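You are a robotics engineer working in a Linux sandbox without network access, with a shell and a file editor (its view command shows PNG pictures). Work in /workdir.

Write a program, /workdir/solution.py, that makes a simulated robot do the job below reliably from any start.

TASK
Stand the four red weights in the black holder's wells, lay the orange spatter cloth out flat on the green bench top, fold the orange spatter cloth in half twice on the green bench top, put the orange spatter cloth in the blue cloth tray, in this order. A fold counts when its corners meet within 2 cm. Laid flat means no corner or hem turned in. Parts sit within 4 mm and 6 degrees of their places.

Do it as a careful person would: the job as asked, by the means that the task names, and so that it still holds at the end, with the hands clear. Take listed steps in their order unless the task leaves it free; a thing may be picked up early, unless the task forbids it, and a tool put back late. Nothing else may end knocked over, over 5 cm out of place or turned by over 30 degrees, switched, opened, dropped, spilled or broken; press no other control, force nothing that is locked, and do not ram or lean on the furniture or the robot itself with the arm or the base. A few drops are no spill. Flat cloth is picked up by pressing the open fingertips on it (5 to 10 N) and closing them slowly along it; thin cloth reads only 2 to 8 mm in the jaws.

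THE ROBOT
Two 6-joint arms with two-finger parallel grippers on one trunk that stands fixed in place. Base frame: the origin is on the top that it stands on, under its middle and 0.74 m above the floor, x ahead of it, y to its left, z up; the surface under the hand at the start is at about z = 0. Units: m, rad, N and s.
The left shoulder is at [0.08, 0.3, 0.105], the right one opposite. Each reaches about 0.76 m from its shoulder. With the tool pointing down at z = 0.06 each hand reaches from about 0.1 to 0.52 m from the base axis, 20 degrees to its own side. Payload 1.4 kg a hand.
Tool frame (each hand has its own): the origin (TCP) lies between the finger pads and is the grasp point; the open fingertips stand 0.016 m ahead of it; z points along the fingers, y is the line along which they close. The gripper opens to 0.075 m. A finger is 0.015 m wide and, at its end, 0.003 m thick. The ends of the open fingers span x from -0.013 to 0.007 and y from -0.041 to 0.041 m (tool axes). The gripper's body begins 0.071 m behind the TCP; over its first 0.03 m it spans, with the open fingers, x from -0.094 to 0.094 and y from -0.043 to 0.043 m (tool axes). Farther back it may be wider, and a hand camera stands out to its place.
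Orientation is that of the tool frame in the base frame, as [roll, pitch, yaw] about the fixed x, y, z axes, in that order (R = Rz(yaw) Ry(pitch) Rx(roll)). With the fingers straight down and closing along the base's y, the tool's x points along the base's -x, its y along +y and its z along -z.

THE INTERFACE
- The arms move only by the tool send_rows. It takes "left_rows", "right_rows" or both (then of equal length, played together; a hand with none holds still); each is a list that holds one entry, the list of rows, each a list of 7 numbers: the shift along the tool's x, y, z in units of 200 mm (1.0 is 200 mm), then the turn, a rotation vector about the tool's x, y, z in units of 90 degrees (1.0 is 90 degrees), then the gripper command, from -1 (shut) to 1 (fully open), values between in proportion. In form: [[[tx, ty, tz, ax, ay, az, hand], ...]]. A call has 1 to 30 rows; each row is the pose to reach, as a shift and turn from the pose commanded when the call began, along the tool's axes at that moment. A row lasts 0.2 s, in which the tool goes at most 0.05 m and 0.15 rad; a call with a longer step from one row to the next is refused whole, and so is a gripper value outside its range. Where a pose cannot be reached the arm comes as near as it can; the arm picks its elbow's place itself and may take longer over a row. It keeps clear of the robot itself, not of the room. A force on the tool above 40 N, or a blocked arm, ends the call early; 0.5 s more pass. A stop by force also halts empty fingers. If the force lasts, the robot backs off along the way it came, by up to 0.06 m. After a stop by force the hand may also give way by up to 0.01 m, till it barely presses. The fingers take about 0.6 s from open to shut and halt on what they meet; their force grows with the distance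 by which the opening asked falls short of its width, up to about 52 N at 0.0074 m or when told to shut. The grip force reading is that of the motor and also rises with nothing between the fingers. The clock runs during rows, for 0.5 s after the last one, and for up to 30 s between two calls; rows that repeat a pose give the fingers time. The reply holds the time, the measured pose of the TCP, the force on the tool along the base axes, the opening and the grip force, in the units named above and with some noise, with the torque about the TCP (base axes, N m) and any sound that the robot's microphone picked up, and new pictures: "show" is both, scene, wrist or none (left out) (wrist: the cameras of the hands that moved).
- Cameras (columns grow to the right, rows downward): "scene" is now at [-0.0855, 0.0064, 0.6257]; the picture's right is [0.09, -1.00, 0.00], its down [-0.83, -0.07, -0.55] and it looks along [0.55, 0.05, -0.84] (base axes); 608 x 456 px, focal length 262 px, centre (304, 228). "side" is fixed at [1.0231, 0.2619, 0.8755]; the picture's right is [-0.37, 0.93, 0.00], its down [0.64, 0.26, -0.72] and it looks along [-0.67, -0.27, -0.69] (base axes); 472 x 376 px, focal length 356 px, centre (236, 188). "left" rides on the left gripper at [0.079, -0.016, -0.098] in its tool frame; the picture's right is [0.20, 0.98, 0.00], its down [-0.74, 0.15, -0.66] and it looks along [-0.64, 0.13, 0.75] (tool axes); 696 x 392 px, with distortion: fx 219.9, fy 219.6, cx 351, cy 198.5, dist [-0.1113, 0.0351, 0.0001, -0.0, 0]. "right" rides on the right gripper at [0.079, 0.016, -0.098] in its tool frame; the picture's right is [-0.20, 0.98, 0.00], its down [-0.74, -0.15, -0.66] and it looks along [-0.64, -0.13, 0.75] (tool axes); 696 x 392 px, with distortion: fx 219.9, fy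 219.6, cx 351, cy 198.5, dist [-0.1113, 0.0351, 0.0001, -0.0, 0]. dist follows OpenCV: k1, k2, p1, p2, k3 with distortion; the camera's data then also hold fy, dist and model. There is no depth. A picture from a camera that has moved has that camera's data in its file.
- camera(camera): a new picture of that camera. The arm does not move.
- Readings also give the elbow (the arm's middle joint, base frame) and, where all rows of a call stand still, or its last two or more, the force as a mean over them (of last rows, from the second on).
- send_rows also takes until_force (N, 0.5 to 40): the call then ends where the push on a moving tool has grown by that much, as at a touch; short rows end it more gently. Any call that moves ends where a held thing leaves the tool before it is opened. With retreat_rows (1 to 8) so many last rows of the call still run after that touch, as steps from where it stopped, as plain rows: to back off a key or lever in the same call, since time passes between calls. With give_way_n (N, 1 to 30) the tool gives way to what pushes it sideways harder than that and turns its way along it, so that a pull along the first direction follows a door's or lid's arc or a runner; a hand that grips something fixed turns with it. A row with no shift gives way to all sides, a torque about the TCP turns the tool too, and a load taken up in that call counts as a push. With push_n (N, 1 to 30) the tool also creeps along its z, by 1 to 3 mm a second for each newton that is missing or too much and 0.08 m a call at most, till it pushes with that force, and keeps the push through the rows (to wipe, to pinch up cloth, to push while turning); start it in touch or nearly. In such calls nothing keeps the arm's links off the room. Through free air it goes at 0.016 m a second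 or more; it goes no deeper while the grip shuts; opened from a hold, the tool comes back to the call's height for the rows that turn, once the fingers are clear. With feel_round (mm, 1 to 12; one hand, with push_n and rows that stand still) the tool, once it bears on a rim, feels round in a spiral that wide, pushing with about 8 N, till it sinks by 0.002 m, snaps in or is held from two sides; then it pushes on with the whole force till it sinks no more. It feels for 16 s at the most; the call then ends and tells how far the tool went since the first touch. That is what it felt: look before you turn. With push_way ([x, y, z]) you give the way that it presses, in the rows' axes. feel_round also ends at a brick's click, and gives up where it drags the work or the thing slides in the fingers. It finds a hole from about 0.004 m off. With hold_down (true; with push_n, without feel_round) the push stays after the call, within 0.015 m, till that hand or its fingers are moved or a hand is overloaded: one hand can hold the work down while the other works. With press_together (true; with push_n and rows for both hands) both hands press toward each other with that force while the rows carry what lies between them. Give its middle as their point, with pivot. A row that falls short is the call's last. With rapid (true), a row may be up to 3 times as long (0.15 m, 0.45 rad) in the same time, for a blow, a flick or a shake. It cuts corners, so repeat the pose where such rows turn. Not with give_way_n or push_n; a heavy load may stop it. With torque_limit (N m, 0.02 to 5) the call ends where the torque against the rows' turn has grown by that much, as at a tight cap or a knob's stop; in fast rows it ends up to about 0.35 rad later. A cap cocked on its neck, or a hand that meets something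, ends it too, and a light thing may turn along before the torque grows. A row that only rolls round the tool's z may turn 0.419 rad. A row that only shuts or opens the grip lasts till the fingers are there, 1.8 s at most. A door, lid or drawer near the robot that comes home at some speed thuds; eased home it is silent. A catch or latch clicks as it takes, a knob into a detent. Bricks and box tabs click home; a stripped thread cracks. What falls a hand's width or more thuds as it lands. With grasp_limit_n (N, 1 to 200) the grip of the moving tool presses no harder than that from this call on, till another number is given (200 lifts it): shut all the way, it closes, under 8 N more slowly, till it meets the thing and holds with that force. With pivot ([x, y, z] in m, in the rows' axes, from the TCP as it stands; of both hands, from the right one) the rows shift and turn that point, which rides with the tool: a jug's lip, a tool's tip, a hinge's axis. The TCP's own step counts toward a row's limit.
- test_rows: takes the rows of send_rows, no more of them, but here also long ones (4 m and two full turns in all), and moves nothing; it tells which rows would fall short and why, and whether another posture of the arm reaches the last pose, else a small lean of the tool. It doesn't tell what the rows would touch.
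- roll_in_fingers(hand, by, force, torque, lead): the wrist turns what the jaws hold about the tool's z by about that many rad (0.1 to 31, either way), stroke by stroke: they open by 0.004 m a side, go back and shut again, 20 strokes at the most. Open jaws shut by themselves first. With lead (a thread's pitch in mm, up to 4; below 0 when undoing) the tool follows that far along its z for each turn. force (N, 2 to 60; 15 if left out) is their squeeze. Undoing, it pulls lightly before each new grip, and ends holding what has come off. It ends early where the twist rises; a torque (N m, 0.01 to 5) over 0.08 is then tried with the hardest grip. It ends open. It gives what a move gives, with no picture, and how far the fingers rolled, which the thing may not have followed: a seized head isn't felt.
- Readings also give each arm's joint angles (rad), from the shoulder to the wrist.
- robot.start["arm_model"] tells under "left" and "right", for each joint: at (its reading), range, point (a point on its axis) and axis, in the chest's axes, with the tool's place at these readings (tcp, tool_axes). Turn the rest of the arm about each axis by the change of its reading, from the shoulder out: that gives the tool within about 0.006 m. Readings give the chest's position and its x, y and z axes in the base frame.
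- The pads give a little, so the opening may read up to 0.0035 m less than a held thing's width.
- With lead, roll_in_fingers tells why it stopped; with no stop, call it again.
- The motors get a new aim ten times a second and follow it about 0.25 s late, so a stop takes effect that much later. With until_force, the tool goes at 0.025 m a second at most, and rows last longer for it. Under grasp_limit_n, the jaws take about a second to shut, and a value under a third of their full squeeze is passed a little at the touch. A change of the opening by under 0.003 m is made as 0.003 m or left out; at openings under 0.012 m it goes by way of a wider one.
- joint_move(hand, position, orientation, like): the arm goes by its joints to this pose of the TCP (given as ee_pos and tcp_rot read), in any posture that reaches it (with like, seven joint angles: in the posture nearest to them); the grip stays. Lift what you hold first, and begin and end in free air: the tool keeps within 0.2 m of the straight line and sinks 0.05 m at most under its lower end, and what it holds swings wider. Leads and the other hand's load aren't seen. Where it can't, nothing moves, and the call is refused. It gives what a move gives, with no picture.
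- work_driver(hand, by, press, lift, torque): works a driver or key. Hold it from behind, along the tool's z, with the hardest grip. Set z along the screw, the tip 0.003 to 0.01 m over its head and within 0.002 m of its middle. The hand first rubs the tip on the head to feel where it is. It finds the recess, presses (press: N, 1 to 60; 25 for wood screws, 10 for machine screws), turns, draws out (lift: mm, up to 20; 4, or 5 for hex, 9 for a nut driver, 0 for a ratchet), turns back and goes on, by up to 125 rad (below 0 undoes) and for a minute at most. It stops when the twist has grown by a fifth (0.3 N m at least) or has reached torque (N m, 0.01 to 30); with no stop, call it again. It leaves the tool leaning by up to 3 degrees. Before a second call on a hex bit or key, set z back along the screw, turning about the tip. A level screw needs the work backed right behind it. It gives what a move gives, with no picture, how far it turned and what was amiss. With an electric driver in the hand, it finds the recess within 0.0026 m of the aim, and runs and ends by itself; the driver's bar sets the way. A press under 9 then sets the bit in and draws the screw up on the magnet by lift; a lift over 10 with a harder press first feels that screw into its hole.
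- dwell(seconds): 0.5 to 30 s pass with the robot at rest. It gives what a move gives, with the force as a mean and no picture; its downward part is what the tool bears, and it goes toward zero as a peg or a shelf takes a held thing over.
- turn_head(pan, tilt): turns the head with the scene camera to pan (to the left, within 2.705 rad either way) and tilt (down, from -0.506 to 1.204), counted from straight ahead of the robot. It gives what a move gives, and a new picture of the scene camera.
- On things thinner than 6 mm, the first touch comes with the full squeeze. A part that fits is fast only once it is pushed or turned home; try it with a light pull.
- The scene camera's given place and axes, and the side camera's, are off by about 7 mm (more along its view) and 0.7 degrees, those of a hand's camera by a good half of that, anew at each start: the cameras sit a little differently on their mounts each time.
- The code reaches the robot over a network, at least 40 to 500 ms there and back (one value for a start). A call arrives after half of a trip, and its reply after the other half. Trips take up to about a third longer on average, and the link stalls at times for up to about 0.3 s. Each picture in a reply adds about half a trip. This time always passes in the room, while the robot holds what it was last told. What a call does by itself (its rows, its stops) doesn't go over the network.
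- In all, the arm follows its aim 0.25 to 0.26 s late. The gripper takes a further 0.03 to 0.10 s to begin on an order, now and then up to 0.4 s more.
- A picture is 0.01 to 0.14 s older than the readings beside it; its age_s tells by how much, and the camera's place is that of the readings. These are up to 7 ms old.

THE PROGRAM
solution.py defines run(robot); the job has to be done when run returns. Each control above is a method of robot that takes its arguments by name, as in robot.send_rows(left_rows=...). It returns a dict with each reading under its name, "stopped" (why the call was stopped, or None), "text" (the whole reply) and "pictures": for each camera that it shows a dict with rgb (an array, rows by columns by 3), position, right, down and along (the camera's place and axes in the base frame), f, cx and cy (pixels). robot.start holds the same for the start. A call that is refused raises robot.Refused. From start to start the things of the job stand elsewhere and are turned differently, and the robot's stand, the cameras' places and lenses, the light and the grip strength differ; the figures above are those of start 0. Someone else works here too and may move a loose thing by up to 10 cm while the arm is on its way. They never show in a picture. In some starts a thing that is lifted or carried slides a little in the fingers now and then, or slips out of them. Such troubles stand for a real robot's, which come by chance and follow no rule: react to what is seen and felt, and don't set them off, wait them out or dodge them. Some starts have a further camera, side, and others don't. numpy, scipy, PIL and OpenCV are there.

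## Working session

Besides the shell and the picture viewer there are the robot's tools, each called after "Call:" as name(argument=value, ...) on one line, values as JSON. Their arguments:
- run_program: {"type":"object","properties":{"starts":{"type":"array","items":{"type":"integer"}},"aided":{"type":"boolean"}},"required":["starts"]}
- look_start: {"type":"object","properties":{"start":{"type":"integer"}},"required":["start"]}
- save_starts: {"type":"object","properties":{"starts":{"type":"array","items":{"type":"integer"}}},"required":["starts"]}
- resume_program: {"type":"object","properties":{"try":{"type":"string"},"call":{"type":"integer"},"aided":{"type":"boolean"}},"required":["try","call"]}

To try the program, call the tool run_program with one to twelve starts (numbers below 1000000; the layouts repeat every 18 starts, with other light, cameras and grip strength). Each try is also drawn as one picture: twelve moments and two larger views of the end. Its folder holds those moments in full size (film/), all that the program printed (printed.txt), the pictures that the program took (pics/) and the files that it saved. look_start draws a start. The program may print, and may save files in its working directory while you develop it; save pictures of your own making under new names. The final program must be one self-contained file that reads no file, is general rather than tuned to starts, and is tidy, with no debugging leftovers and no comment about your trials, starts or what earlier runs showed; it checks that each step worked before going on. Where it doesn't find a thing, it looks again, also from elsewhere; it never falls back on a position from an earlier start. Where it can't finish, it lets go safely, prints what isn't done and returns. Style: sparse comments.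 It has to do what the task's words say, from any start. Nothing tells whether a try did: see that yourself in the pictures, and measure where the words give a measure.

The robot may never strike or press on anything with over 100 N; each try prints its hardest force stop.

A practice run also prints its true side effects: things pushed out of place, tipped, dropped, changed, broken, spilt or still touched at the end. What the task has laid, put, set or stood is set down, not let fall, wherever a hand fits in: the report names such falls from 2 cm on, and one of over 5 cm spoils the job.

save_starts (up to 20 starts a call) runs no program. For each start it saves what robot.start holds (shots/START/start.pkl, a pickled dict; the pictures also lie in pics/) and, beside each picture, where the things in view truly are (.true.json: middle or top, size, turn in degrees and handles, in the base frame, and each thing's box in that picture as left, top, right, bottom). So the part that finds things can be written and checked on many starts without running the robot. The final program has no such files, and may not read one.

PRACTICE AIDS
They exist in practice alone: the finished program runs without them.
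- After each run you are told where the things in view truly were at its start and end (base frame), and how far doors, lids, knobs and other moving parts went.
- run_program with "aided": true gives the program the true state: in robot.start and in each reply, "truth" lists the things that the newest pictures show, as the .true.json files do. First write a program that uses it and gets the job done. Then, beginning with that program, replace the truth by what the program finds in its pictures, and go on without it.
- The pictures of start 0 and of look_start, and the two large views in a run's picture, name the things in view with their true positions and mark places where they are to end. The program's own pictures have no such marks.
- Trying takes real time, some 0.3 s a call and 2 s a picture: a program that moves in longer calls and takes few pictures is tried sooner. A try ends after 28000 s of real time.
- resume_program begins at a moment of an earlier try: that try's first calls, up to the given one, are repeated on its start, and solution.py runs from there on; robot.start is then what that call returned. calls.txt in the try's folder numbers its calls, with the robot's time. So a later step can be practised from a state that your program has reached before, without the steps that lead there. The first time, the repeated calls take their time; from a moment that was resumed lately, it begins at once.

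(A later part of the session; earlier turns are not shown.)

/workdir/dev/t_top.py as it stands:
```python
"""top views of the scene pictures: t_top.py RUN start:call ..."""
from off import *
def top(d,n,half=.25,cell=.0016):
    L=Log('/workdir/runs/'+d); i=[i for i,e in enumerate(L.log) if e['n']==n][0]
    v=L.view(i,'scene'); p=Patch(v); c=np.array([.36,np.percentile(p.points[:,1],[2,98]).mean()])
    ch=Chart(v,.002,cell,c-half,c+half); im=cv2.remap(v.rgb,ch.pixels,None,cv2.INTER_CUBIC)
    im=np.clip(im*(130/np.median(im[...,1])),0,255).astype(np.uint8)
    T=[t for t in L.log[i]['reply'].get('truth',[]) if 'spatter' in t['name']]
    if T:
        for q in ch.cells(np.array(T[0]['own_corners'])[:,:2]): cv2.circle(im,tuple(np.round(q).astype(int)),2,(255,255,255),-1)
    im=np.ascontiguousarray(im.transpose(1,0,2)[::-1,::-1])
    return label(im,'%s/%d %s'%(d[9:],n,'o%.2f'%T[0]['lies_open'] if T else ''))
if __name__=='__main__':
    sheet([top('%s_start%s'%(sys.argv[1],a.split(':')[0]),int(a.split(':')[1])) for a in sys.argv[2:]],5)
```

Call:
run_program(starts=[126,127,128,129,131,132,135,136,137,139,140,143], aided=true)

```text
start 126: the program ran to its end; ended at 1100 s after 401 calls; force stops 0; side effects: none; picture: runs/040_start126/film.png
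truly, at the start (base frame, m): red cloth weight middle [0.548, -0.45, 0.023], turned 55.0 degrees; red cloth weight middle [0.45, -0.443, 0.023], turned -7.0 degrees; red cloth weight middle [0.445, -0.352, 0.023], turned 62.0 degrees; red cloth weight middle [0.568, -0.256, 0.023], turned -40.0 degrees; orange spatter cloth middle [0.322, -0.056, 0.022], its own corners [[0.328, -0.189, 0.001], [0.403, -0.066, 0.002], [0.209, 0.06, 0.001], [0.334, -0.161, 0.05]], 19% lying open; green bench top top [0.235, 0.0, 0.0], turned 90.0 degrees; cloth tray top [0.287, 0.364, 0.004], turned 91.0 degrees; blue cloth tray middle [0.287, 0.364, 0.015], turned 91.0 degrees
truly, at the end (base frame, m): red cloth weight middle [0.274, -0.324, 0.028], turned 66.0 degrees; red cloth weight middle [0.347, -0.396, 0.028], turned -72.0 degrees; red cloth weight middle [0.346, -0.323, 0.028], turned 78.0 degrees; red cloth weight middle [0.272, -0.396, 0.028], turned -69.0 degrees; orange spatter cloth middle [0.321, -0.065, 0.015], its own corners [[0.458, -0.083, 0.005], [0.234, -0.082, 0.031], [0.371, -0.045, 0.001], [0.248, -0.088, 0.023]], 22% lying open; green bench top top [0.235, 0.0, 0.0], turned 90.0 degrees; cloth tray top [0.287, 0.364, 0.004], turned 91.0 degrees; blue cloth tray middle [0.287, 0.364, 0.015], turned 91.0 degrees
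Stopped: debug limit. Not done: spread the cloth, fold it twice and put it in the tray.

start 127: the program ran to its end; ended at 959 s after 370 calls; force stops 1, the hardest at 40 N; side effects: none; picture: runs/040_start127/film.png
truly, at the start (base frame, m): red cloth weight middle [0.499, -0.192, 0.023], turned -36.0 degrees; red cloth weight middle [0.557, -0.262, 0.023], turned 120.0 degrees; red cloth weight middle [0.412, -0.509, 0.023], turned 145.0 degrees; red cloth weight middle [0.473, -0.312, 0.023], turned -109.0 degrees; orange spatter cloth middle [0.394, 0.073, 0.024], its own corners [[0.401, -0.055, 0.001], [0.475, 0.066, 0.004], [0.268, 0.187, 0.001], [0.388, -0.025, 0.05]], 17% lying open; green bench top top [0.235, 0.05, 0.0], turned 90.0 degrees; cloth tray top [0.263, 0.353, 0.004], turned 91.0 degrees; blue cloth tray middle [0.263, 0.353, 0.015], turned 91.0 degrees
truly, at the end (base frame, m): red cloth weight middle [0.274, -0.348, 0.028], turned -70.0 degrees; red cloth weight middle [0.346, -0.347, 0.028], turned 106.0 degrees; red cloth weight middle [0.346, -0.274, 0.028], turned 180.0 degrees; red cloth weight middle [0.273, -0.274, 0.028], turned -98.0 degrees; orange spatter cloth middle [0.362, -0.243, 0.036], its own corners [[0.326, -0.417, 0.001], [0.284, -0.321, 0.028], [0.455, -0.266, 0.015], [0.236, -0.104, 0.001]], 34% lying open; green bench top top [0.235, 0.05, 0.0], turned 90.0 degrees; cloth tray top [0.492, -0.113, 0.004], turned 162.0 degrees
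Stopped: debug limit. Not done: spread the cloth, fold it twice and put it in the tray.

start 128: the program ran to its end; ended at 1050 s after 364 calls; force stops 0; side effects: none; picture: runs/040_start128/film.png
truly, at the start (base frame, m): red cloth weight middle [0.511, -0.335, 0.023], turned -71.0 degrees; red cloth weight middle [0.439, -0.447, 0.023], turned -56.0 degrees; red cloth weight middle [0.495, -0.203, 0.023], turned 44.0 degrees; red cloth weight middle [0.425, -0.185, 0.023], turned -167.0 degrees; orange spatter cloth middle [0.365, -0.035, 0.02], its own corners [[0.427, -0.138, 0.001], [0.432, 0.008, 0.001], [0.202, 0.011, 0.001], [0.389, -0.151, 0.024]], 19% lying open; green bench top top [0.235, 0.05, 0.0], turned 90.0 degrees; cloth tray top [0.286, 0.501, 0.004], turned 95.0 degrees; blue cloth tray middle [0.286, 0.501, 0.015], turned 95.0 degrees
truly, at the end (base frame, m): red cloth weight middle [0.346, -0.346, 0.028], turned -75.0 degrees; red cloth weight middle [0.272, -0.274, 0.028], turned -27.0 degrees; red cloth weight middle [0.348, -0.274, 0.028], turned 36.0 degrees; red cloth weight middle [0.272, -0.346, 0.028], turned 163.0 degrees; orange spatter cloth middle [0.482, -0.001, -0.01], its own corners [[0.263, -0.183, 0.001], [0.592, -0.205, -0.064], [0.611, 0.171, -0.12], [0.339, 0.213, 0.001]], 75% lying open; green bench top top [0.235, 0.05, 0.0], turned 90.0 degrees; cloth tray top [0.286, 0.501, 0.004], turned 95.0 degrees; blue cloth tray middle [0.286, 0.501, 0.015], turned 95.0 degrees
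Stopped: debug limit. Not done: spread the cloth, fold it twice and put it in the tray.

start 129: the program ran to its end; ended at 1092 s after 362 calls; force stops 0; side effects: none; picture: runs/040_start129/film.png
truly, at the start (base frame, m): red cloth weight middle [0.286, -0.239, 0.023], turned -122.0 degrees; red cloth weight middle [0.351, -0.572, 0.023], turned -141.0 degrees; red cloth weight middle [0.381, -0.317, 0.023], turned -116.0 degrees; red cloth weight middle [0.278, -0.536, 0.023], turned -156.0 degrees; orange spatter cloth middle [0.331, -0.029, 0.023], its own corners [[0.314, -0.159, 0.001], [0.412, -0.056, 0.002], [0.227, 0.111, 0.001], [0.318, -0.126, 0.032]], 19% lying open; green bench top top [0.185, 0.0, 0.0], turned 90.0 degrees; cloth tray top [0.323, 0.399, 0.004], turned 101.0 degrees; blue cloth tray middle [0.323, 0.399, 0.015], turned 101.0 degrees
truly, at the end (base frame, m): red cloth weight middle [0.222, -0.324, 0.028], turned -174.0 degrees; red cloth weight middle [0.296, -0.397, 0.028], turned -121.0 degrees; red cloth weight middle [0.296, -0.323, 0.028], turned -114.0 degrees; red cloth weight middle [0.222, -0.397, 0.028], turned -110.0 degrees; orange spatter cloth middle [0.302, 0.018, 0.016], its own corners [[0.49, 0.009, 0.013], [0.282, -0.045, 0.021], [0.45, 0.033, 0.001], [0.282, -0.019, 0.034]], 17% lying open; green bench top top [0.185, 0.0, 0.0], turned 90.0 degrees; cloth tray top [0.323, 0.399, 0.004], turned 101.0 degrees; blue cloth tray middle [0.323, 0.399, 0.015], turned 101.0 degrees
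Stopped: debug limit. Not done: spread the cloth, fold it twice and put it in the tray.

start 131: the program ran to its end; ended at 932 s after 319 calls; force stops 0; side effects: none; picture: runs/040_start131/film.png
truly, at the start (base frame, m): red cloth weight middle [0.529, -0.487, 0.023], turned 61.0 degrees; red cloth weight middle [0.424, -0.319, 0.023], turned 14.0 degrees; red cloth weight middle [0.55, -0.339, 0.023], turned -96.0 degrees; red cloth weight middle [0.447, -0.489, 0.023], turned -85.0 degrees; orange spatter cloth middle [0.267, -0.036, 0.022], its own corners [[0.352, -0.146, 0.001], [0.344, 0.004, 0.001], [0.099, -0.026, 0.001], [0.316, -0.149, 0.002]], 20% lying open; green bench top top [0.235, -0.05, 0.0], turned 90.0 degrees; cloth tray top [0.339, 0.357, 0.004], turned 70.0 degrees; blue cloth tray middle [0.339, 0.357, 0.015], turned 70.0 degrees
truly, at the end (base frame, m): red cloth weight middle [0.346, -0.447, 0.028], turned 56.0 degrees; red cloth weight middle [0.272, -0.374, 0.028], turned 0.0 degrees; red cloth weight middle [0.346, -0.373, 0.028], turned -106.0 degrees; red cloth weight middle [0.272, -0.446, 0.028], turned -92.0 degrees; orange spatter cloth middle [0.325, -0.085, 0.016], its own corners [[0.474, -0.098, 0.004], [0.228, -0.125, 0.028], [0.48, -0.058, 0.001], [0.256, -0.135, 0.023]], 17% lying open; green bench top top [0.235, -0.05, 0.0], turned 90.0 degrees; cloth tray top [0.339, 0.357, 0.004], turned 70.0 degrees; blue cloth tray middle [0.339, 0.357, 0.015], turned 70.0 degrees
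Stopped: debug limit. Not done: spread the cloth, fold it twice and put it in the tray.

start 132: the program ran to its end; ended at 894 s after 321 calls; force stops 0; side effects: none; picture: runs/040_start132/film.png
truly, at the start (base frame, m): red cloth weight middle [0.449, -0.206, 0.023], turned -71.0 degrees; red cloth weight middle [0.51, -0.119, 0.023], turned 10.0 degrees; red cloth weight middle [0.441, -0.109, 0.023], turned 30.0 degrees; red cloth weight middle [0.529, -0.019, 0.023], turned -167.0 degrees; orange spatter cloth middle [0.38, 0.248, 0.023], its own corners [[0.424, 0.125, 0.001], [0.463, 0.265, 0.001], [0.233, 0.319, 0.001], [0.421, 0.141, 0.027]], 16% lying open; green bench top top [0.235, 0.25, 0.0], turned 90.0 degrees; cloth tray top [0.274, 0.555, 0.004], turned 105.0 degrees; blue cloth tray middle [0.274, 0.555, 0.015], turned 105.0 degrees
truly, at the end (base frame, m): red cloth weight middle [0.274, -0.146, 0.028], turned -49.0 degrees; red cloth weight middle [0.346, -0.147, 0.028], turned 30.0 degrees; red cloth weight middle [0.272, -0.074, 0.028], turned 50.0 degrees; red cloth weight middle [0.348, -0.072, 0.028], turned -159.0 degrees; orange spatter cloth middle [0.33, 0.171, 0.012], its own corners [[0.401, 0.018, 0.006], [0.38, 0.233, 0.006], [0.324, 0.194, 0.029], [0.409, 0.144, 0.001]], 27% lying open; green bench top top [0.235, 0.25, 0.0], turned 90.0 degrees; cloth tray top [0.274, 0.555, 0.004], turned 105.0 degrees; blue cloth tray middle [0.274, 0.555, 0.015], turned 105.0 degrees
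Stopped: debug limit. Not done: spread the cloth, fold it twice and put it in the tray.

start 135: the program ran to its end; ended at 894 s after 316 calls; force stops 0; side effects: none; picture: runs/040_start135/film.png
truly, at the start (base frame, m): red cloth weight middle [0.427, -0.332, 0.023], turned 91.0 degrees; red cloth weight middle [0.528, -0.212, 0.023], turned 21.0 degrees; red cloth weight middle [0.44, -0.185, 0.023], turned 156.0 degrees; red cloth weight middle [0.398, -0.455, 0.023], turned 24.0 degrees; orange spatter cloth middle [0.334, 0.025, 0.019], its own corners [[0.405, -0.088, 0.001], [0.427, 0.054, 0.001], [0.183, 0.065, 0.001], [0.342, -0.1, 0.001]], 21% lying open; green bench top top [0.235, 0.05, 0.0], turned 90.0 degrees; cloth tray top [0.351, 0.439, 0.004], turned 90.0 degrees; blue cloth tray middle [0.351, 0.439, 0.015], turned 90.0 degrees
truly, at the end (base frame, m): red cloth weight middle [0.346, -0.348, 0.028], turned 95.0 degrees; red cloth weight middle [0.348, -0.274, 0.028], turned 16.0 degrees; red cloth weight middle [0.273, -0.346, 0.028], turned 127.0 degrees; red cloth weight middle [0.273, -0.274, 0.028], turned -88.0 degrees; orange spatter cloth middle [0.342, 0.015, 0.003], its own corners [[0.426, -0.199, 0.001], [0.463, 0.215, 0.003], [0.462, 0.205, 0.003], [0.399, -0.204, 0.007]], 51% lying open; green bench top top [0.235, 0.05, 0.0], turned 90.0 degrees; cloth tray top [0.351, 0.439, 0.004], turned 90.0 degrees; blue cloth tray middle [0.351, 0.439, 0.015], turned 90.0 degrees
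Stopped: debug limit. Not done: spread the cloth, fold it twice and put it in the tray.

start 136: the program ran to its end; ended at 633 s after 250 calls; force stops 0; side effects: none; picture: runs/040_start136/film.png
truly, at the start (base frame, m): red cloth weight middle [0.502, -0.299, 0.023], turned 123.0 degrees; red cloth weight middle [0.449, -0.419, 0.023], turned -149.0 degrees; red cloth weight middle [0.462, -0.21, 0.023], turned -128.0 degrees; red cloth weight middle [0.575, -0.273, 0.023], turned -104.0 degrees; orange spatter cloth middle [0.287, 0.043, 0.025], its own corners [[0.295, -0.074, 0.001], [0.37, 0.043, 0.002], [0.18, 0.154, 0.001], [0.255, -0.074, 0.001]], 18% lying open; green bench top top [0.235, 0.05, 0.0], turned 90.0 degrees; cloth tray top [0.293, 0.488, 0.004], turned 77.0 degrees; blue cloth tray middle [0.293, 0.488, 0.015], turned 77.0 degrees
truly, at the end (base frame, m): red cloth weight middle [0.272, -0.346, 0.028], turned 110.0 degrees; red cloth weight middle [0.444, -0.562, 0.017], turned 42.0 degrees; red cloth weight middle [0.286, -0.169, 0.017], turned -3.0 degrees; red cloth weight middle [0.272, -0.274, 0.028], turned -71.0 degrees; orange spatter cloth middle [0.287, 0.043, 0.025], its own corners [[0.295, -0.074, 0.001], [0.37, 0.043, 0.002], [0.18, 0.154, 0.001], [0.255, -0.074, 0.001]], 18% lying open; green bench top top [0.235, 0.05, 0.0], turned 90.0 degrees; cloth tray top [0.293, 0.488, 0.004], turned 77.0 degrees; blue cloth tray middle [0.293, 0.488, 0.015], turned 77.0 degrees
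Stopped: not all weights stand in the wells. Not done: stand the weights in the wells; spread the cloth, fold it twice and put it in the tray.

start 137: the program ran to its end; ended at 908 s after 303 calls; force stops 0; side effects: none; picture: runs/040_start137/film.png
truly, at the start (base frame, m): red cloth weight middle [0.453, -0.339, 0.023], turned -57.0 degrees; red cloth weight middle [0.444, -0.246, 0.023], turned 156.0 degrees; red cloth weight middle [0.274, -0.233, 0.023], turned 61.0 degrees; red cloth weight middle [0.4, -0.439, 0.023], turned -140.0 degrees; orange spatter cloth middle [0.299, -0.006, 0.021], its own corners [[0.337, -0.127, 0.001], [0.397, 0.0, 0.003], [0.154, 0.066, 0.001], [0.306, -0.109, 0.003]], 20% lying open; green bench top top [0.185, 0.0, 0.0], turned 90.0 degrees; cloth tray top [0.357, 0.269, 0.004], turned 93.0 degrees; blue cloth tray middle [0.357, 0.269, 0.015], turned 93.0 degrees
truly, at the end (base frame, m): red cloth weight middle [0.296, -0.397, 0.028], turned -74.0 degrees; red cloth weight middle [0.296, -0.324, 0.028], turned 139.0 degrees; red cloth weight middle [0.222, -0.397, 0.028], turned -9.0 degrees; red cloth weight middle [0.223, -0.324, 0.028], turned -155.0 degrees; orange spatter cloth middle [0.395, -0.077, 0.0], its own corners [[0.554, -0.275, -0.043], [0.55, 0.114, -0.056], [0.2, 0.123, 0.001], [0.239, -0.247, 0.001]], 81% lying open; green bench top top [0.185, 0.0, 0.0], turned 90.0 degrees; cloth tray top [0.357, 0.269, 0.004], turned 93.0 degrees; blue cloth tray middle [0.357, 0.269, 0.015], turned 93.0 degrees
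Stopped: debug limit. Not done: spread the cloth, fold it twice and put it in the tray.

start 139: the program ran to its end; ended at 883 s after 299 calls; force stops 0; side effects: none; picture: runs/040_start139/film.png
truly, at the start (base frame, m): red cloth weight middle [0.546, -0.262, 0.023], turned 164.0 degrees; red cloth weight middle [0.485, -0.189, 0.023], turned -125.0 degrees; red cloth weight middle [0.457, -0.266, 0.023], turned 106.0 degrees; red cloth weight middle [0.454, -0.354, 0.023], turned -33.0 degrees; orange spatter cloth middle [0.283, -0.015, 0.021], its own corners [[0.364, -0.114, 0.001], [0.364, 0.035, 0.001], [0.157, 0.004, 0.001], [0.294, -0.061, 0.008]], 19% lying open; green bench top top [0.235, 0.05, 0.0], turned 90.0 degrees; cloth tray top [0.295, 0.495, 0.004], turned 109.0 degrees; blue cloth tray middle [0.295, 0.495, 0.015], turned 109.0 degrees
truly, at the end (base frame, m): red cloth weight middle [0.272, -0.274, 0.028], turned 168.0 degrees; red cloth weight middle [0.346, -0.346, 0.028], turned 119.0 degrees; red cloth weight middle [0.272, -0.347, 0.028], turned 93.0 degrees; red cloth weight middle [0.348, -0.273, 0.028], turned -17.0 degrees; orange spatter cloth middle [0.336, -0.013, 0.011], its own corners [[0.275, 0.009, 0.032], [0.414, 0.032, 0.005], [0.328, -0.195, 0.011], [0.462, 0.011, 0.001]], 25% lying open; green bench top top [0.235, 0.05, 0.0], turned 90.0 degrees; cloth tray top [0.295, 0.495, 0.004], turned 109.0 degrees; blue cloth tray middle [0.295, 0.495, 0.015], turned 109.0 degrees
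Stopped: debug limit. Not done: spread the cloth, fold it twice and put it in the tray.

start 140: the program ran to its end; ended at 878 s after 333 calls; force stops 0; side effects: none; picture: runs/040_start140/film.png
truly, at the start (base frame, m): red cloth weight middle [0.466, -0.497, 0.023], turned 104.0 degrees; red cloth weight middle [0.528, -0.299, 0.023], turned -54.0 degrees; red cloth weight middle [0.432, -0.321, 0.023], turned -13.0 degrees; red cloth weight middle [0.485, -0.419, 0.023], turned -151.0 degrees; orange spatter cloth middle [0.367, -0.03, 0.025], its own corners [[0.417, -0.158, 0.001], [0.452, -0.02, 0.001], [0.21, 0.03, 0.003], [0.397, -0.139, 0.027]], 17% lying open; green bench top top [0.235, -0.05, 0.0], turned 90.0 degrees; cloth tray top [0.33, 0.337, 0.004], turned 67.0 degrees; blue cloth tray middle [0.33, 0.337, 0.015], turned 67.0 degrees
truly, at the end (base frame, m): red cloth weight middle [0.346, -0.447, 0.028], turned 103.0 degrees; red cloth weight middle [0.346, -0.374, 0.028], turned -68.0 degrees; red cloth weight middle [0.272, -0.446, 0.028], turned -44.0 degrees; red cloth weight middle [0.272, -0.373, 0.028], turned -155.0 degrees; orange spatter cloth middle [0.363, -0.085, 0.001], its own corners [[0.576, -0.284, 0.001], [0.162, -0.297, 0.005], [0.152, 0.113, 0.006], [0.567, 0.124, 0.009]], 98% lying open; green bench top top [0.235, -0.05, 0.0], turned 90.0 degrees; cloth tray top [0.33, 0.337, 0.004], turned 67.0 degrees; blue cloth tray middle [0.33, 0.337, 0.015], turned 67.0 degrees
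Stopped: debug limit. Not done: spread the cloth, fold it twice and put it in the tray.

start 143: the program ran to its end; ended at 870 s after 348 calls; force stops 0; side effects: none; picture: runs/040_start143/film.png
truly, at the start (base frame, m): red cloth weight middle [0.535, -0.324, 0.023], turned 81.0 degrees; red cloth weight middle [0.429, -0.316, 0.023], turned -57.0 degrees; red cloth weight middle [0.459, -0.435, 0.023], turned 133.0 degrees; red cloth weight middle [0.426, -0.184, 0.023], turned 166.0 degrees; orange spatter cloth middle [0.232, 0.015, 0.022], its own corners [[0.307, -0.09, 0.001], [0.321, 0.053, 0.001], [0.069, 0.04, 0.001], [0.281, -0.084, 0.011]], 20% lying open; green bench top top [0.235, 0.05, 0.0], turned 90.0 degrees; cloth tray top [0.389, 0.381, 0.004], turned 62.0 degrees; blue cloth tray middle [0.389, 0.381, 0.015], turned 62.0 degrees
truly, at the end (base frame, m): red cloth weight middle [0.346, -0.274, 0.028], turned 89.0 degrees; red cloth weight middle [0.273, -0.274, 0.028], turned -47.0 degrees; red cloth weight middle [0.347, -0.347, 0.028], turned 132.0 degrees; red cloth weight middle [0.272, -0.346, 0.028], turned 137.0 degrees; orange spatter cloth middle [0.384, 0.362, 0.014], its own corners [[0.44, 0.236, 0.005], [0.442, 0.244, 0.009], [0.437, 0.248, 0.025], [0.421, 0.239, 0.006]], 22% lying open; green bench top top [0.235, 0.05, 0.0], turned 90.0 degrees; cloth tray top [0.39, 0.382, 0.004], turned 62.0 degrees; blue cloth tray middle [0.39, 0.382, 0.015], turned 62.0 degrees
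Done.
```

```bash
cd /workdir/dev; python3 sum.py '040*'
```

```text
== 40_start126
163/434s d119/117 w335/276 f39 a19 tip end 0.48 apex 0.36 LAY [274-360] [256-338]
216/576s d355/268 w394/339 f40 a63 back [262-338] slide
220/595s d410/387 w412/401 f60 a92 hem 0.37 LAY [286-290]
238/642s d305/302 w412/381 f28 a71 back [286-294] slide
242/662s d413/408 w416/399 f45 a96 hem 0.35 LAY [260-262]
258/704s d333/333 w408/412 f4 a81 back [260-262] slide
262/723s d414/415 w413/402 f5 a100 F1
281/772s d203/206 w434/413 f14 a51 (23 25) tip end 0.43 end 0.41 end 0.42 end 0.54 apex 0.35 LAY [356-1000] [334-1000] [304-572] !the cloth has not opened!
400/1098s d259/258 w119/189 f51 a22 (17 95)
== 40_start127
58/144s d135/149 w272/295 f63 a19 tip end 0.50 apex 0.36 LAY [294-332] [280-316]
113/279s d318/263 w381/414 f55 a66 back [290-324] slide
117/297s d413/411 w414/402 f60 a97 hem 0.35 LAY [254-262]
133/337s d330/335 w407/409 f8 a81 back [258-264] slide
137/355s d415/412 w412/405 f5 a100 F1
156/400s d209/208 w418/420 f5 a51 (5 6) F2
178/456s d199/211 w211/204 f6 a25 (max 18) line_up
183/476s d215/205 w213/200 f8 a25 (max 18) line_up stow !the cloth is not in the fingers!
193/499s d209/199 w214/202 f12 a24 (max 18) line_up stow !the cloth is not in the fingers!
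203/521s d209/192 w209/195 f8 a24 (max 17) line_up stow
215/550s d218/213 w228/218 f18 a26 (max 66) tip end !out of reach! 0.36 !left hand out of reach, approached as far as the arm can!
249/645s d167/156 w310/322 f72 a26 (67 88) tip end 0.44 end 0.50 apex !row 12 (right hand): the arm was blocked; the command! !right hand out of reach, approached as far as the arm can!
304/777s d223/202 w417/403 f116 a30 tip !the cloth is not in the fingers!
315/809s d225/202 w421/408 f114 a30 tip end 0.54 apex !row 1 (right hand): the force on the tool passed its ! 0.34 LAY !left hand out of reach, approached as far as the arm can!
369/956s d247/272 w285/326 f72 a38
== 40_start128
63/176s d261/271 w156/122 f30 a20 tip end 0.56 apex 0.38 LAY [264-300]
114/314s d339/283 w396/413 f4 a75 back [270-304] slide
118/332s d417/411 w408/410 f5 a100 hem 0.36 LAY [260-272]
136/385s d337/323 w405/415 f5 a81 back [260-272] slide
140/403s d418/415 w408/410 f5 a101 F1
159/454s d200/209 w425/416 f10 a51 (10 17) F2
181/522s d214/200 w214/208 f13 a25 (max 35) line_up
186/544s d216/206 w214/205 f14 a25 (max 35) line_up stow !the cloth is not in the fingers!
197/570s d211/207 w217/205 f13 a25 (max 34) line_up stow
210/602s d215/174 w201/190 f32 a20 (max 33) tip end !row 4 (left hand): the held thing left the tool; the !
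221/631s d201/172 w211/162 f17 a20 (max 33) tip end !out of reach! !right hand out of reach, approached as far as the arm can! !right hand out of reach, approached as far as the arm can! !right hand out of reach, approached as far as the arm can! !right hand out of reach, approached as far as the arm can! !right hand out of reach, approached as far as the arm can! !right hand out of reach, approached as far as the arm can! !right hand out of reach, approached as far as the arm can! !right hand out of reach, approached as far as the arm can! !right hand out of reach, approached as far as the arm can! !no second corner could be taken!
266/779s d193/159 w164/179 f40 a14 (46 62) tip end !out of reach! 0.29 end !out of reach! 0.45 end 0.55 apex 0.38 LAY [276-318] [268-308]
363/1047s d338/267 w404/393 f10 a73
== 40_start129
54/152s d142/136 w277/310 f45 a20 tip end 0.57 apex 0.37 LAY [210-278] [184-244]
106/308s d372/274 w404/415 f7 a79 back [190-246] slide
110/327s d418/411 w410/405 f5 a100 slide !out of reach!
112/331s d418/411 w410/404 f5 a100 hem 0.35 LAY [212-218]
130/386s d333/325 w406/415 f5 a81 back [212-218] slide
134/405s d417/413 w411/408 f5 a101 F1
153/463s d212/204 w415/418 f5 a50 (2 17) F2
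175/530s d225/200 w246/206 f26 a26 (max 60) tip end 0.48 apex !right hand out of reach, approached as far as the arm can! !right hand out of reach, approached as far as the arm can! !right hand out of reach, approached as far as the arm can! !right hand out of reach, approached as far as the arm can! !right hand out of reach, approached as far as the arm can! !right hand out of reach, approached as far as the arm can! !right hand out of reach, approached as far as the arm can! !right hand out of reach, approached as far as the arm can! !right hand out of reach, approached as far as the arm can! !right hand out of reach, approached as far as the arm can! !right hand out of reach, approached as far as the arm can! !the third corner could not be taken!
238/716s d201/238 w120/152 f20 a17 (15 82) tip end !out of reach! 0.32 end 0.39 end 0.44 end 0.56 apex 0.39 LAY [338-1000] [330-1000] !the cloth has not opened!
361/1089s d260/167 w138/155 f38 a16 (29 48)
== 40_start131
55/146s d331/253 w130/175 f79 a19 tip end 0.49 apex 0.40 LAY [282-394] [270-350]
110/294s d326/250 w360/337 f13 a58 back [286-354] slide
114/314s d415/395 w400/361 f20 a89 hem 0.36 LAY [264-292]
132/361s d339/291 w390/410 f6 a76 back [266-296] slide
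136/381s d416/409 w406/409 f5 a99 slide
140/399s d408/414 w406/403 f6 a98 F1
159/449s d207/208 w417/419 f5 a51 (4 6) F2
180/509s d208/204 w212/202 f5 a25 (max 18) line_up
185/530s d212/208 w219/197 f7 a25 (max 16) tip end 0.45 end 0.55 apex 0.36 LAY [258-354] [250-302]
257/728s d357/289 w351/358 f35 a68 back [250-298] slide
261/748s d413/399 w363/407 f62 a88 tip end 0.55 apex 0.33 LAY [326-1000] [304-1000] [290-556] !the cloth has not opened!
318/930s d296/245 w122/144 f54 a16 (30 41)
== 40_start132
63/173s d139/173 w252/285 f34 a19 tip end !out of reach! 0.52 apex 0.34 LAY [288-354] [260-324]
117/325s d238/341 w408/388 f26 a69 back [272-334] slide !out of reach!
119/327s d238/341 w408/388 f26 a69 back [272-334] slide !out of reach!
121/329s d237/341 w408/388 f26 a69 hem 0.39 LAY [362-418] [344-396] [342-376] !the cloth has not opened!
149/416s d313/328 w239/226 f75 a32 tip end 0.44 end !the cloth is not in the fingers! 0.43 end 0.43 end !the cloth is not in the fingers! 0.52 apex 0.36 LAY [302-314] [282-294]
287/790s d283/313 w407/408 f12 a73 back [284-302] slide !out of reach!
289/792s d283/313 w407/408 f12 a73 back [284-302] slide !out of reach!
291/795s d283/313 w407/408 f12 a73 hem !row 2 (right hand): the arm was blocked; the commande! 0.36 LAY [372-386] [362-384] [346-382] !the cloth has not opened!
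320/891s d312/263 w207/189 f42 a27 (72 94)
== 40_start135
131/373s d200/146 w266/291 f59 a23 tip end 0.54 apex 0.37 LAY [316-1000] [290-1000] [270-1000] !the cloth has not opened!
195/552s d292/256 w185/195 f94 a19 tip end 0.56 apex 0.31 LAY [288-328] [262-306]
248/691s d337/296 w326/345 f12 a64 back [262-298] slide
252/709s d411/414 w413/345 f12 a91 hem 0.38 LAY [266-280]
271/758s d301/337 w410/410 f6 a79 back [266-288] slide
275/776s d415/416 w411/409 f6 a102 hem 0.36 LAY [254-258]
293/826s d334/335 w407/414 f6 a83 back [254-258] slide
297/844s d417/417 w412/408 f6 a102 F1
315/891s d210/211 w421/412 f7 a52 (10 28)
== 40_start136
== 40_start137
67/198s d150/152 w254/310 f37 a20 tip end 0.55 apex !right hand out of reach, approached as far as the arm can! !right hand out of reach, approached as far as the arm can! !right hand out of reach, approached as far as the arm can! !right hand out of reach, approached as far as the arm can! 0.34 LAY [258-328] [242-284]
131/390s d305/285 w392/364 f37 a66 back [242-278] slide !out of reach!
133/393s d305/285 w392/364 f36 a66 back [242-278] slide !out of reach!
135/396s d305/285 w392/364 f37 a66 hem 0.37 LAY [270-280] [246-278]
157/462s d292/245 w367/412 f53 a61 back [248-274] slide !out of reach!
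159/465s d292/245 w367/412 f54 a61 back [248-274] slide !out of reach!
161/468s d292/245 w367/412 f57 a61 hem 0.36 LAY [332-372] [322-356] [336-350] !the cloth has not opened! !left hand out of reach, approached as far as the arm can!
192/572s d170/204 w142/181 f37 a19 tip end 0.50 apex 0.34 LAY [212-264] [196-236]
245/738s d355/302 w339/307 f4 a63 back [196-240] slide !out of reach!
247/741s d355/302 w338/307 f4 a63 back [198-240] slide !out of reach!
249/744s d355/302 w339/307 f4 a63 tip end 0.56 apex 0.34 LAY [230-262] [204-230]
302/904s d335/350 w399/392 f19 a79
== 40_start139
171/500s d291/259 w141/172 f79 a18 tip end 0.55 apex 0.36 LAY [356-1000] [330-568] [286-546] !the cloth has not opened!
236/698s d200/208 w238/211 f65 a19 tip end 0.57 apex 0.35 LAY [374-1000] [344-1000] [322-572] !the cloth has not opened!
298/880s d213/233 w258/302 f78 a24
== 40_start140
53/128s d123/130 w240/282 f48 a18 tip end 0.51 apex 0.38 LAY [276-280]
104/257s d319/314 w394/411 f4 a76 back [278-282] slide
108/276s d416/414 w409/409 f6 a100 F1
127/323s d209/209 w416/419 f4 a51 (6 10) F2
149/385s d208/217 w222/203 f19 a26 (max 40) tip end !out of reach! !right hand out of reach, approached as far as the arm can! !right hand out of reach, approached as far as the arm can! !right hand out of reach, approached as far as the arm can! !right hand out of reach, approached as far as the arm can! 0.27 end 0.41 end 0.49 apex !right hand out of reach, approached as far as the arm can! !right hand out of reach, approached as far as the arm can! !right hand out of reach, approached as far as the arm can! 0.25 !these are not neighbouring corners!
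255/664s d286/281 w174/178 f88 a20 tip end 0.56 apex 0.36 LAY [258-274]
304/786s d336/315 w386/412 f9 a78 back [262-276] slide
308/805s d418/409 w407/404 f6 a100 hem 0.37 LAY [272-282]
328/857s d308/319 w409/413 f6 a77 back [276-282] slide
332/876s d415/411 w413/408 f5 a101
== 40_start143
62/144s d287/302 w141/147 f53 a20 tip end !left hand out of reach, approached as far as the arm can!
77/186s d252/322 w122/164 f39 a21 tip end 0.37 end 0.51 apex 0.34 LAY [374-1000] [348-1000] [328-576] !the cloth has not opened!
156/383s d230/197 w170/127 f26 a18 (21 42) tip end 0.57 apex 0.34 LAY [366-1000] [342-572] !the cloth has not opened!
214/536s d320/234 w154/168 f55 a21 (54 89) tip end 0.32 end 0.55 apex 0.35 LAY [252-278]
285/705s d350/307 w378/421 f10 a79 back [250-278] slide
289/722s d415/401 w405/406 f8 a98 F1
308/765s d212/211 w420/415 f5 a51 (9 17) F2
330/819s d209/207 w212/198 f4 a25 (max 23) line_up
335/840s d209/210 w215/197 f6 a25 (max 23) line_up stow
347/870s d213/212 w208/169 f19 a21 (max 26)
```

```bash
cd /workdir/runs; for s in 127 128 129 131 140 143; do echo == $s; awk '/> fold_again/{p=1} p{print} /SHEET/{if(p&&c++>0)exit}' 040_start$s/dbg.txt | grep -vE "  fit|held" | cut -c1-200 | head -22; done
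```

```text
== 127
[156 400] > fold_again [. left 0.1] 
[157 405]    DRIFT [-0.0018  0.0037] cloth only [-0.0015  0.0027] hand [ 0.2504 -0.0224  0.0852]
[159 414]    DRIFT [-0.0046 -0.0028] cloth only [-0.0043 -0.0043] hand [ 0.3355 -0.0098  0.0841]
[161 419]    PINCH right [ 0.2525 -0.0242] facing 1 head 0.10 z [ 0.5617  0.0571 -0.8253] [0.287 0.283 0.28  0.277]
[161 419]    PINCH left [ 0.4276 -0.0003] facing -1 head 0.10 z [ 0.0993  0.0101 -0.995 ] [0.208 0.203 0.212 0.208]
[165 426]    PRESSED right miss [-1.9 -1.1] aim shift [0. 0.]
[165 426]    PRESSED left miss [-0.  0.] aim shift [-1.7 -0.9]
[166 426]    true pressed [[0.423, 0.207, 0.003], [0.423, 0.203, 0.001], [0.46, -0.209, 0.001], [0.459, -0.205, 0.005]] 0.5
[170 432]    true pinched [[0.424, 0.172, 0.003], [0.423, 0.17, 0.001], [0.458, -0.171, 0.001], [0.458, -0.166, 0.005]] 0.42
[172 437]    true hanging [[0.45, 0.162, 0.069], [0.451, 0.158, 0.067], [0.463, 0.149, 0.061], [0.466, 0.153, 0.079]] 0.06
[172 437] > lay_fold [0.1848 [0.45 0.05] 0] 
[178 456]    TRUE [[0.539, 0.155, 0.001], [0.54, 0.153, 0.003], [0.546, 0.149, 0.003], [0.53, 0.156, 0.007]] 0.26 gaps [ 3  7  9 11 11 18]
[178 456]    SHEET c [0.4421 0.0537] yaw -0.02 d [0.1992 0.2116] w [0.2111 0.2041] flaw 0.0069 area 0.255
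[178 456] > line_up [.] 
[180 469] < line_up True
[183 476]    TRUE [[0.406, -0.038, 0.001], [0.404, -0.039, 0.002], [0.4, -0.046, 0.003], [0.405, -0.029, 0.007]] 0.26 gaps [ 2  8 10 11 11 18]
[183 476]    SHEET c [0.2936 0.0473] yaw 0.12 d [0.2158 0.2055] w [0.2135 0.2009] flaw 0.0081 area 0.259
== 128
[159 454] > fold_again [. right 0.1] 
[160 460]    DRIFT [-0.0111 -0.0135] cloth only [-0.0114 -0.0159] hand [0.2522 0.0068 0.0879]
[162 470]    DRIFT [-0.0017  0.0005] cloth only [-0.0029 -0.0009] hand [ 0.3348 -0.0011  0.0834]
[164 475]    PINCH left [0.2633 0.02  ] facing 1 head -0.06 z [ 0.5637 -0.0326 -0.8253] [0.286 0.28  0.264 0.257]
[164 475]    PINCH right [ 0.4235 -0.0088] facing -1 head -0.06 z [ 0.0997 -0.0058 -0.995 ] [0.211 0.198 0.215 0.205]
[168 484]    PRESSED left miss [0.2 1.2] aim shift [ 1.1 -0.7]
[168 484]    PRESSED right miss [3.3 0.9] aim shift [0. 0.]
[169 484]    true pressed [[0.418, -0.22, 0.001], [0.428, -0.207, 0.003], [0.452, 0.204, 0.001], [0.453, 0.194, 0.001]] 0.51
[173 491]    true pinched [[0.424, -0.185, 0.002], [0.439, -0.161, 0.001], [0.454, 0.168, 0.003], [0.45, 0.165, 0.001]] 0.42
[175 497]    true hanging [[0.435, -0.135, 0.047], [0.449, -0.158, 0.085], [0.447, -0.153, 0.071], [0.445, -0.152, 0.064]] 0.08
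[175 497] > lay_fold [0.1708 [ 0.454 -0.05 ] 0] 
[181 522]    TRUE [[0.565, -0.102, 0.001], [0.541, -0.127, 0.001], [0.555, -0.131, 0.002], [0.555, -0.127, 0.001]] 0.26 gaps [ 4 14 15 27 31 35]
[181 522]    SHEET c [ 0.4467 -0.0448] yaw 0.18 d [0.214  0.2002] w [0.2147 0.2083] flaw 0.0139 area 0.259
[181 522] > line_up [.] 
[184 539] < line_up True
[186 544]    TRUE [[0.446, 0.137, 0.001], [0.42, 0.114, 0.001], [0.434, 0.109, 0.002], [0.434, 0.113, 0.001]] 0.26 gaps [ 4 14 15 27 30 35]
[186 544]    SHEET c [0.3307 0.2047] yaw 0.11 d [0.2169 0.206 ] w [0.2149 0.2059] flaw 0.0148 area 0.259
== 129
[153 463] > fold_again [. right 0.1] 
[154 469]    DRIFT [-0.0024 -0.0035] cloth only [-0.0024 -0.0031] hand [0.254  0.0114 0.0838]
[156 479]    DRIFT [-0.001   0.0094] cloth only [0.    0.012] hand [0.3358 0.0127 0.0829]
[158 485]    PINCH left [0.2575 0.0125] facing 1 head 0.00 z [ 0.5646  0.0016 -0.8253] [0.278 0.277 0.278 0.268]
[158 485]    PINCH right [0.4237 0.0027] facing -1 head 0.00 z [ 0.0998  0.0003 -0.995 ] [0.197 0.198 0.219 0.219]
[162 495]    PRESSED left miss [-0.5  0.7] aim shift [-1.   2.6]
[162 495]    PRESSED right miss [-1.3 -0.3] aim shift [-0.8  0.9]
[163 495]    true pressed [[0.449, -0.19, 0.001], [0.447, -0.192, 0.002], [0.437, 0.222, 0.001], [0.421, 0.223, 0.001]] 0.5
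[167 502]    true pinched [[0.454, -0.147, 0.001], [0.453, -0.147, 0.003], [0.443, 0.178, 0.001], [0.426, 0.183, 0.001]] 0.4
[169 508]    true hanging [[0.405, -0.173, 0.088], [0.402, -0.169, 0.09], [0.398, -0.14, 0.061], [0.403, -0.124, 0.052]] 0.07
[169 508] > lay_fold [0.1744 [ 0.402 -0.05 ] 0] 
[175 530]    TRUE [[0.481, -0.163, 0.004], [0.48, -0.16, 0.001], [0.508, -0.131, 0.001], [0.515, -0.114, 0.001]] 0.27 gaps [ 4 18 40 42 58 60]
[175 530]    SHEET c [ 0.3946 -0.0511] yaw 0.06 d [0.2256 0.2   ] w [0.2462 0.2064] flaw 0.0266 area 0.268
[175 530] > spread [.] 
[175 530] > hem_corners [.] 
[175 530] > take_tip [.] 
[175 530] > take [.] 
[177 542]    PINCH left [0.4652 0.0473] facing 1 head -2.38 z [ 0.2824  0.2681 -0.9211] [0.211 0.208 0.183 0.169]
[179 547]    PRESSED left miss [-0.7  1.4] aim shift [0. 0.]
[182 553] < take_tip left
[182 553] > take_far_end [left] 
[186 565]    true take_far_end [[0.369, 0.021, 0.005], [0.302, 0.077, 0.005], [0.437, 0.376, 0.005], [0.417, 0.266, 0.027]]
== 131
[159 449] > fold_again [. left 0.3] 
[160 455]    DRIFT [-0.0087  0.0044] cloth only [-0.0085  0.0067] hand [ 0.2483 -0.0626  0.0831]
[162 464]    DRIFT [-0.0036 -0.0061] cloth only [-0.0026 -0.0063] hand [ 0.3245 -0.0709  0.0831]
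[164 470]    PINCH right [ 0.2542 -0.0689] facing 1 head -0.00 z [ 0.5646 -0.0015 -0.8253] [0.276 0.271 0.279 0.277]
[164 470]    PINCH left [ 0.4224 -0.0601] facing -1 head -0.00 z [ 0.2955 -0.0008 -0.9553] [0.215 0.209 0.203 0.2  ]
[167 476]    PRESSED right miss [-1.5 -1.6] aim shift [2.  1.9]
[167 476]    PRESSED left miss [ 0.8 -0.8] aim shift [0. 0.]
[168 476]    true pressed [[0.437, -0.275, 0.001], [0.437, -0.269, 0.003], [0.437, 0.142, 0.003], [0.438, 0.139, 0.001]] 0.51
[172 483]    true pinched [[0.444, -0.238, 0.001], [0.444, -0.233, 0.003], [0.437, 0.107, 0.003], [0.437, 0.105, 0.001]] 0.43
[174 489]    true hanging [[0.474, 0.148, 0.059], [0.475, 0.146, 0.08], [0.47, 0.144, 0.068], [0.472, 0.145, 0.064]] 0.06
[174 489] > lay_fold [0.1764 [0.452  0.0435] 0] 
[180 509]    TRUE [[0.553, 0.138, 0.003], [0.536, 0.143, 0.005], [0.541, 0.14, 0.001], [0.545, 0.135, 0.002]] 0.25 gaps [ 6  7  9 12 12 18]
[180 509]    SHEET c [0.4456 0.0418] yaw -0.06 d [0.2088 0.2042] w [0.2128 0.2025] flaw 0.0056 area 0.251
[180 509] > line_up [.] 
[182 522] < line_up True
[185 530]    TRUE [[0.37, -0.06, 0.003], [0.375, -0.045, 0.006], [0.373, -0.049, 0.001], [0.368, -0.052, 0.002]] 0.25 gaps [ 6  7  8 11 12 16]
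[185 530]    SHEET c [0.2906 0.0626] yaw -0.17 d [0.2128 0.2083] w [0.219  0.1974] flaw 0.0073 area 0.255
== 140
[127 323] > fold_again [. left 0.4] 
[128 328]    DRIFT [-0.0075  0.0097] cloth only [-0.0072  0.0076] hand [ 0.2469 -0.0838  0.0859]
[130 337]    DRIFT [-0.0111 -0.0138] cloth only [-0.0093 -0.0185] hand [ 0.3264 -0.0818  0.0835]
[132 342]    PINCH right [ 0.2525 -0.094 ] facing 1 head 0.02 z [ 0.5645  0.0128 -0.8253] [0.27  0.265 0.287 0.28 ]
[132 342]    PINCH left [ 0.4296 -0.0669] facing -1 head 0.02 z [ 0.3893  0.0089 -0.9211] [0.222 0.217 0.198 0.189]
[136 349]    PRESSED right miss [-0.5 -1.1] aim shift [0. 0.]
[136 349]    PRESSED left miss [ 1.  -0.2] aim shift [-2.1  0.6]
[137 349]    true pressed [[0.439, -0.29, 0.001], [0.438, -0.285, 0.003], [0.435, 0.129, 0.006], [0.433, 0.121, 0.001]] 0.51
[141 356]    true pinched [[0.437, -0.261, 0.001], [0.438, -0.25, 0.003], [0.447, 0.084, 0.006], [0.44, 0.083, 0.001]] 0.42
[143 361]    true hanging [[0.477, 0.115, 0.052], [0.485, 0.12, 0.08], [0.481, 0.125, 0.073], [0.484, 0.116, 0.08]] 0.06
[143 361] > lay_fold [0.1872 [0.45   0.0194] 0] 
[149 385]    TRUE [[0.547, 0.129, 0.001], [0.523, 0.141, 0.003], [0.516, 0.15, 0.001], [0.512, 0.149, 0.004]] 0.27 gaps [ 5 12 14 27 37 40]
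[149 385]    SHEET c [0.4403 0.0365] yaw 0.05 d [0.2088 0.2176] w [0.2227 0.2035] flaw 0.0194 area 0.264
[149 385] > spread [.] 
[149 385] > hem_corners [.] 
[149 385] > take_tip [.] 
[149 385] > take [.] 
[150 392]    PINCH left [ 0.5246 -0.045 ] facing -1 head -0.57 z [ 0.4741 -0.3067 -0.8253] [0.175 0.186 0.195 0.194]
[151 396] SHORT left goal [ 0.5219 -0.0432  0.0172] is [ 0.5309 -0.0517  0.0274]
[152 398] SHORT left goal [ 0.5119 -0.0344  0.0172] is [ 0.5225 -0.0437  0.0265]
[153 399] SHORT left goal [ 0.5119 -0.0344  0.0172] is [ 0.5224 -0.0436  0.0238]
[153 399]    PRESSED left miss [-1.6  0.8] aim shift [-10.    8.8]
== 143
[308 765] > fold_again [. right 0] 
[309 770]    DRIFT [-0.0135 -0.0071] cloth only [-0.0138 -0.0085] hand [0.2484 0.0031 0.0861]
[311 778]    DRIFT [-0.0038  0.0047] cloth only [-0.0032  0.0068] hand [ 0.3274 -0.0115  0.0817]
[313 783]    PINCH left [0.2642 0.0061] facing 1 head -0.15 z [ 0.5579 -0.0872 -0.8253] [0.279 0.262 0.265 0.272]
[313 783]    PINCH right [ 0.4253 -0.0316] facing -1 head -0.15 z [ 0.  0. -1.] [0.206 0.207 0.211 0.198]
[317 790]    PRESSED left miss [ 1.5 -0.9] aim shift [0. 0.]
[317 790]    PRESSED right miss [-0.5 -1.3] aim shift [-2.2  0.1]
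[318 790]    true pressed [[0.403, -0.236, 0.003], [0.468, 0.171, 0.001], [0.469, 0.175, 0.017], [0.402, -0.228, 0.008]] 0.51
[322 796]    true pinched [[0.41, -0.203, 0.003], [0.466, 0.136, 0.001], [0.47, 0.135, 0.015], [0.413, -0.186, 0.008]] 0.42
[324 801]    true hanging [[0.453, -0.15, 0.065], [0.474, -0.152, 0.075], [0.484, -0.169, 0.081], [0.442, -0.15, 0.083]] 0.07
[324 801] > lay_fold [0.1734 [ 0.448 -0.05 ] 0] 
[330 819]    TRUE [[0.538, -0.155, 0.001], [0.538, -0.144, 0.002], [0.537, -0.153, 0.016], [0.52, -0.156, 0.001]] 0.25 gaps [11 15 17 18 22 23]
[330 819]    SHEET c [ 0.4388 -0.0537] yaw 0.04 d [0.2098 0.2078] w [0.2129 0.1987] flaw 0.0044 area 0.251
[330 819] > line_up [.] 
[333 834] < line_up True
[335 840]    TRUE [[0.345, -0.038, 0.001], [0.351, -0.028, 0.003], [0.344, -0.035, 0.018], [0.329, -0.031, 0.001]] 0.25 gaps [12 17 17 18 22 23]
[335 840]    SHEET c [0.3049 0.1018] yaw -0.47 d [0.2097 0.2108] w [0.2159 0.1979] flaw 0.0063 area 0.252
```

```bash
cd /workdir/dev; python3 t_top.py 040 127:156 127:178 127:193 127:215 143:347 128:159 128:181 128:210 129:153 129:175 131:159 131:180 131:185 140:127 140:149 143:308 143:330 143:335 126:281 135:315
```

```text
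(no output)
```

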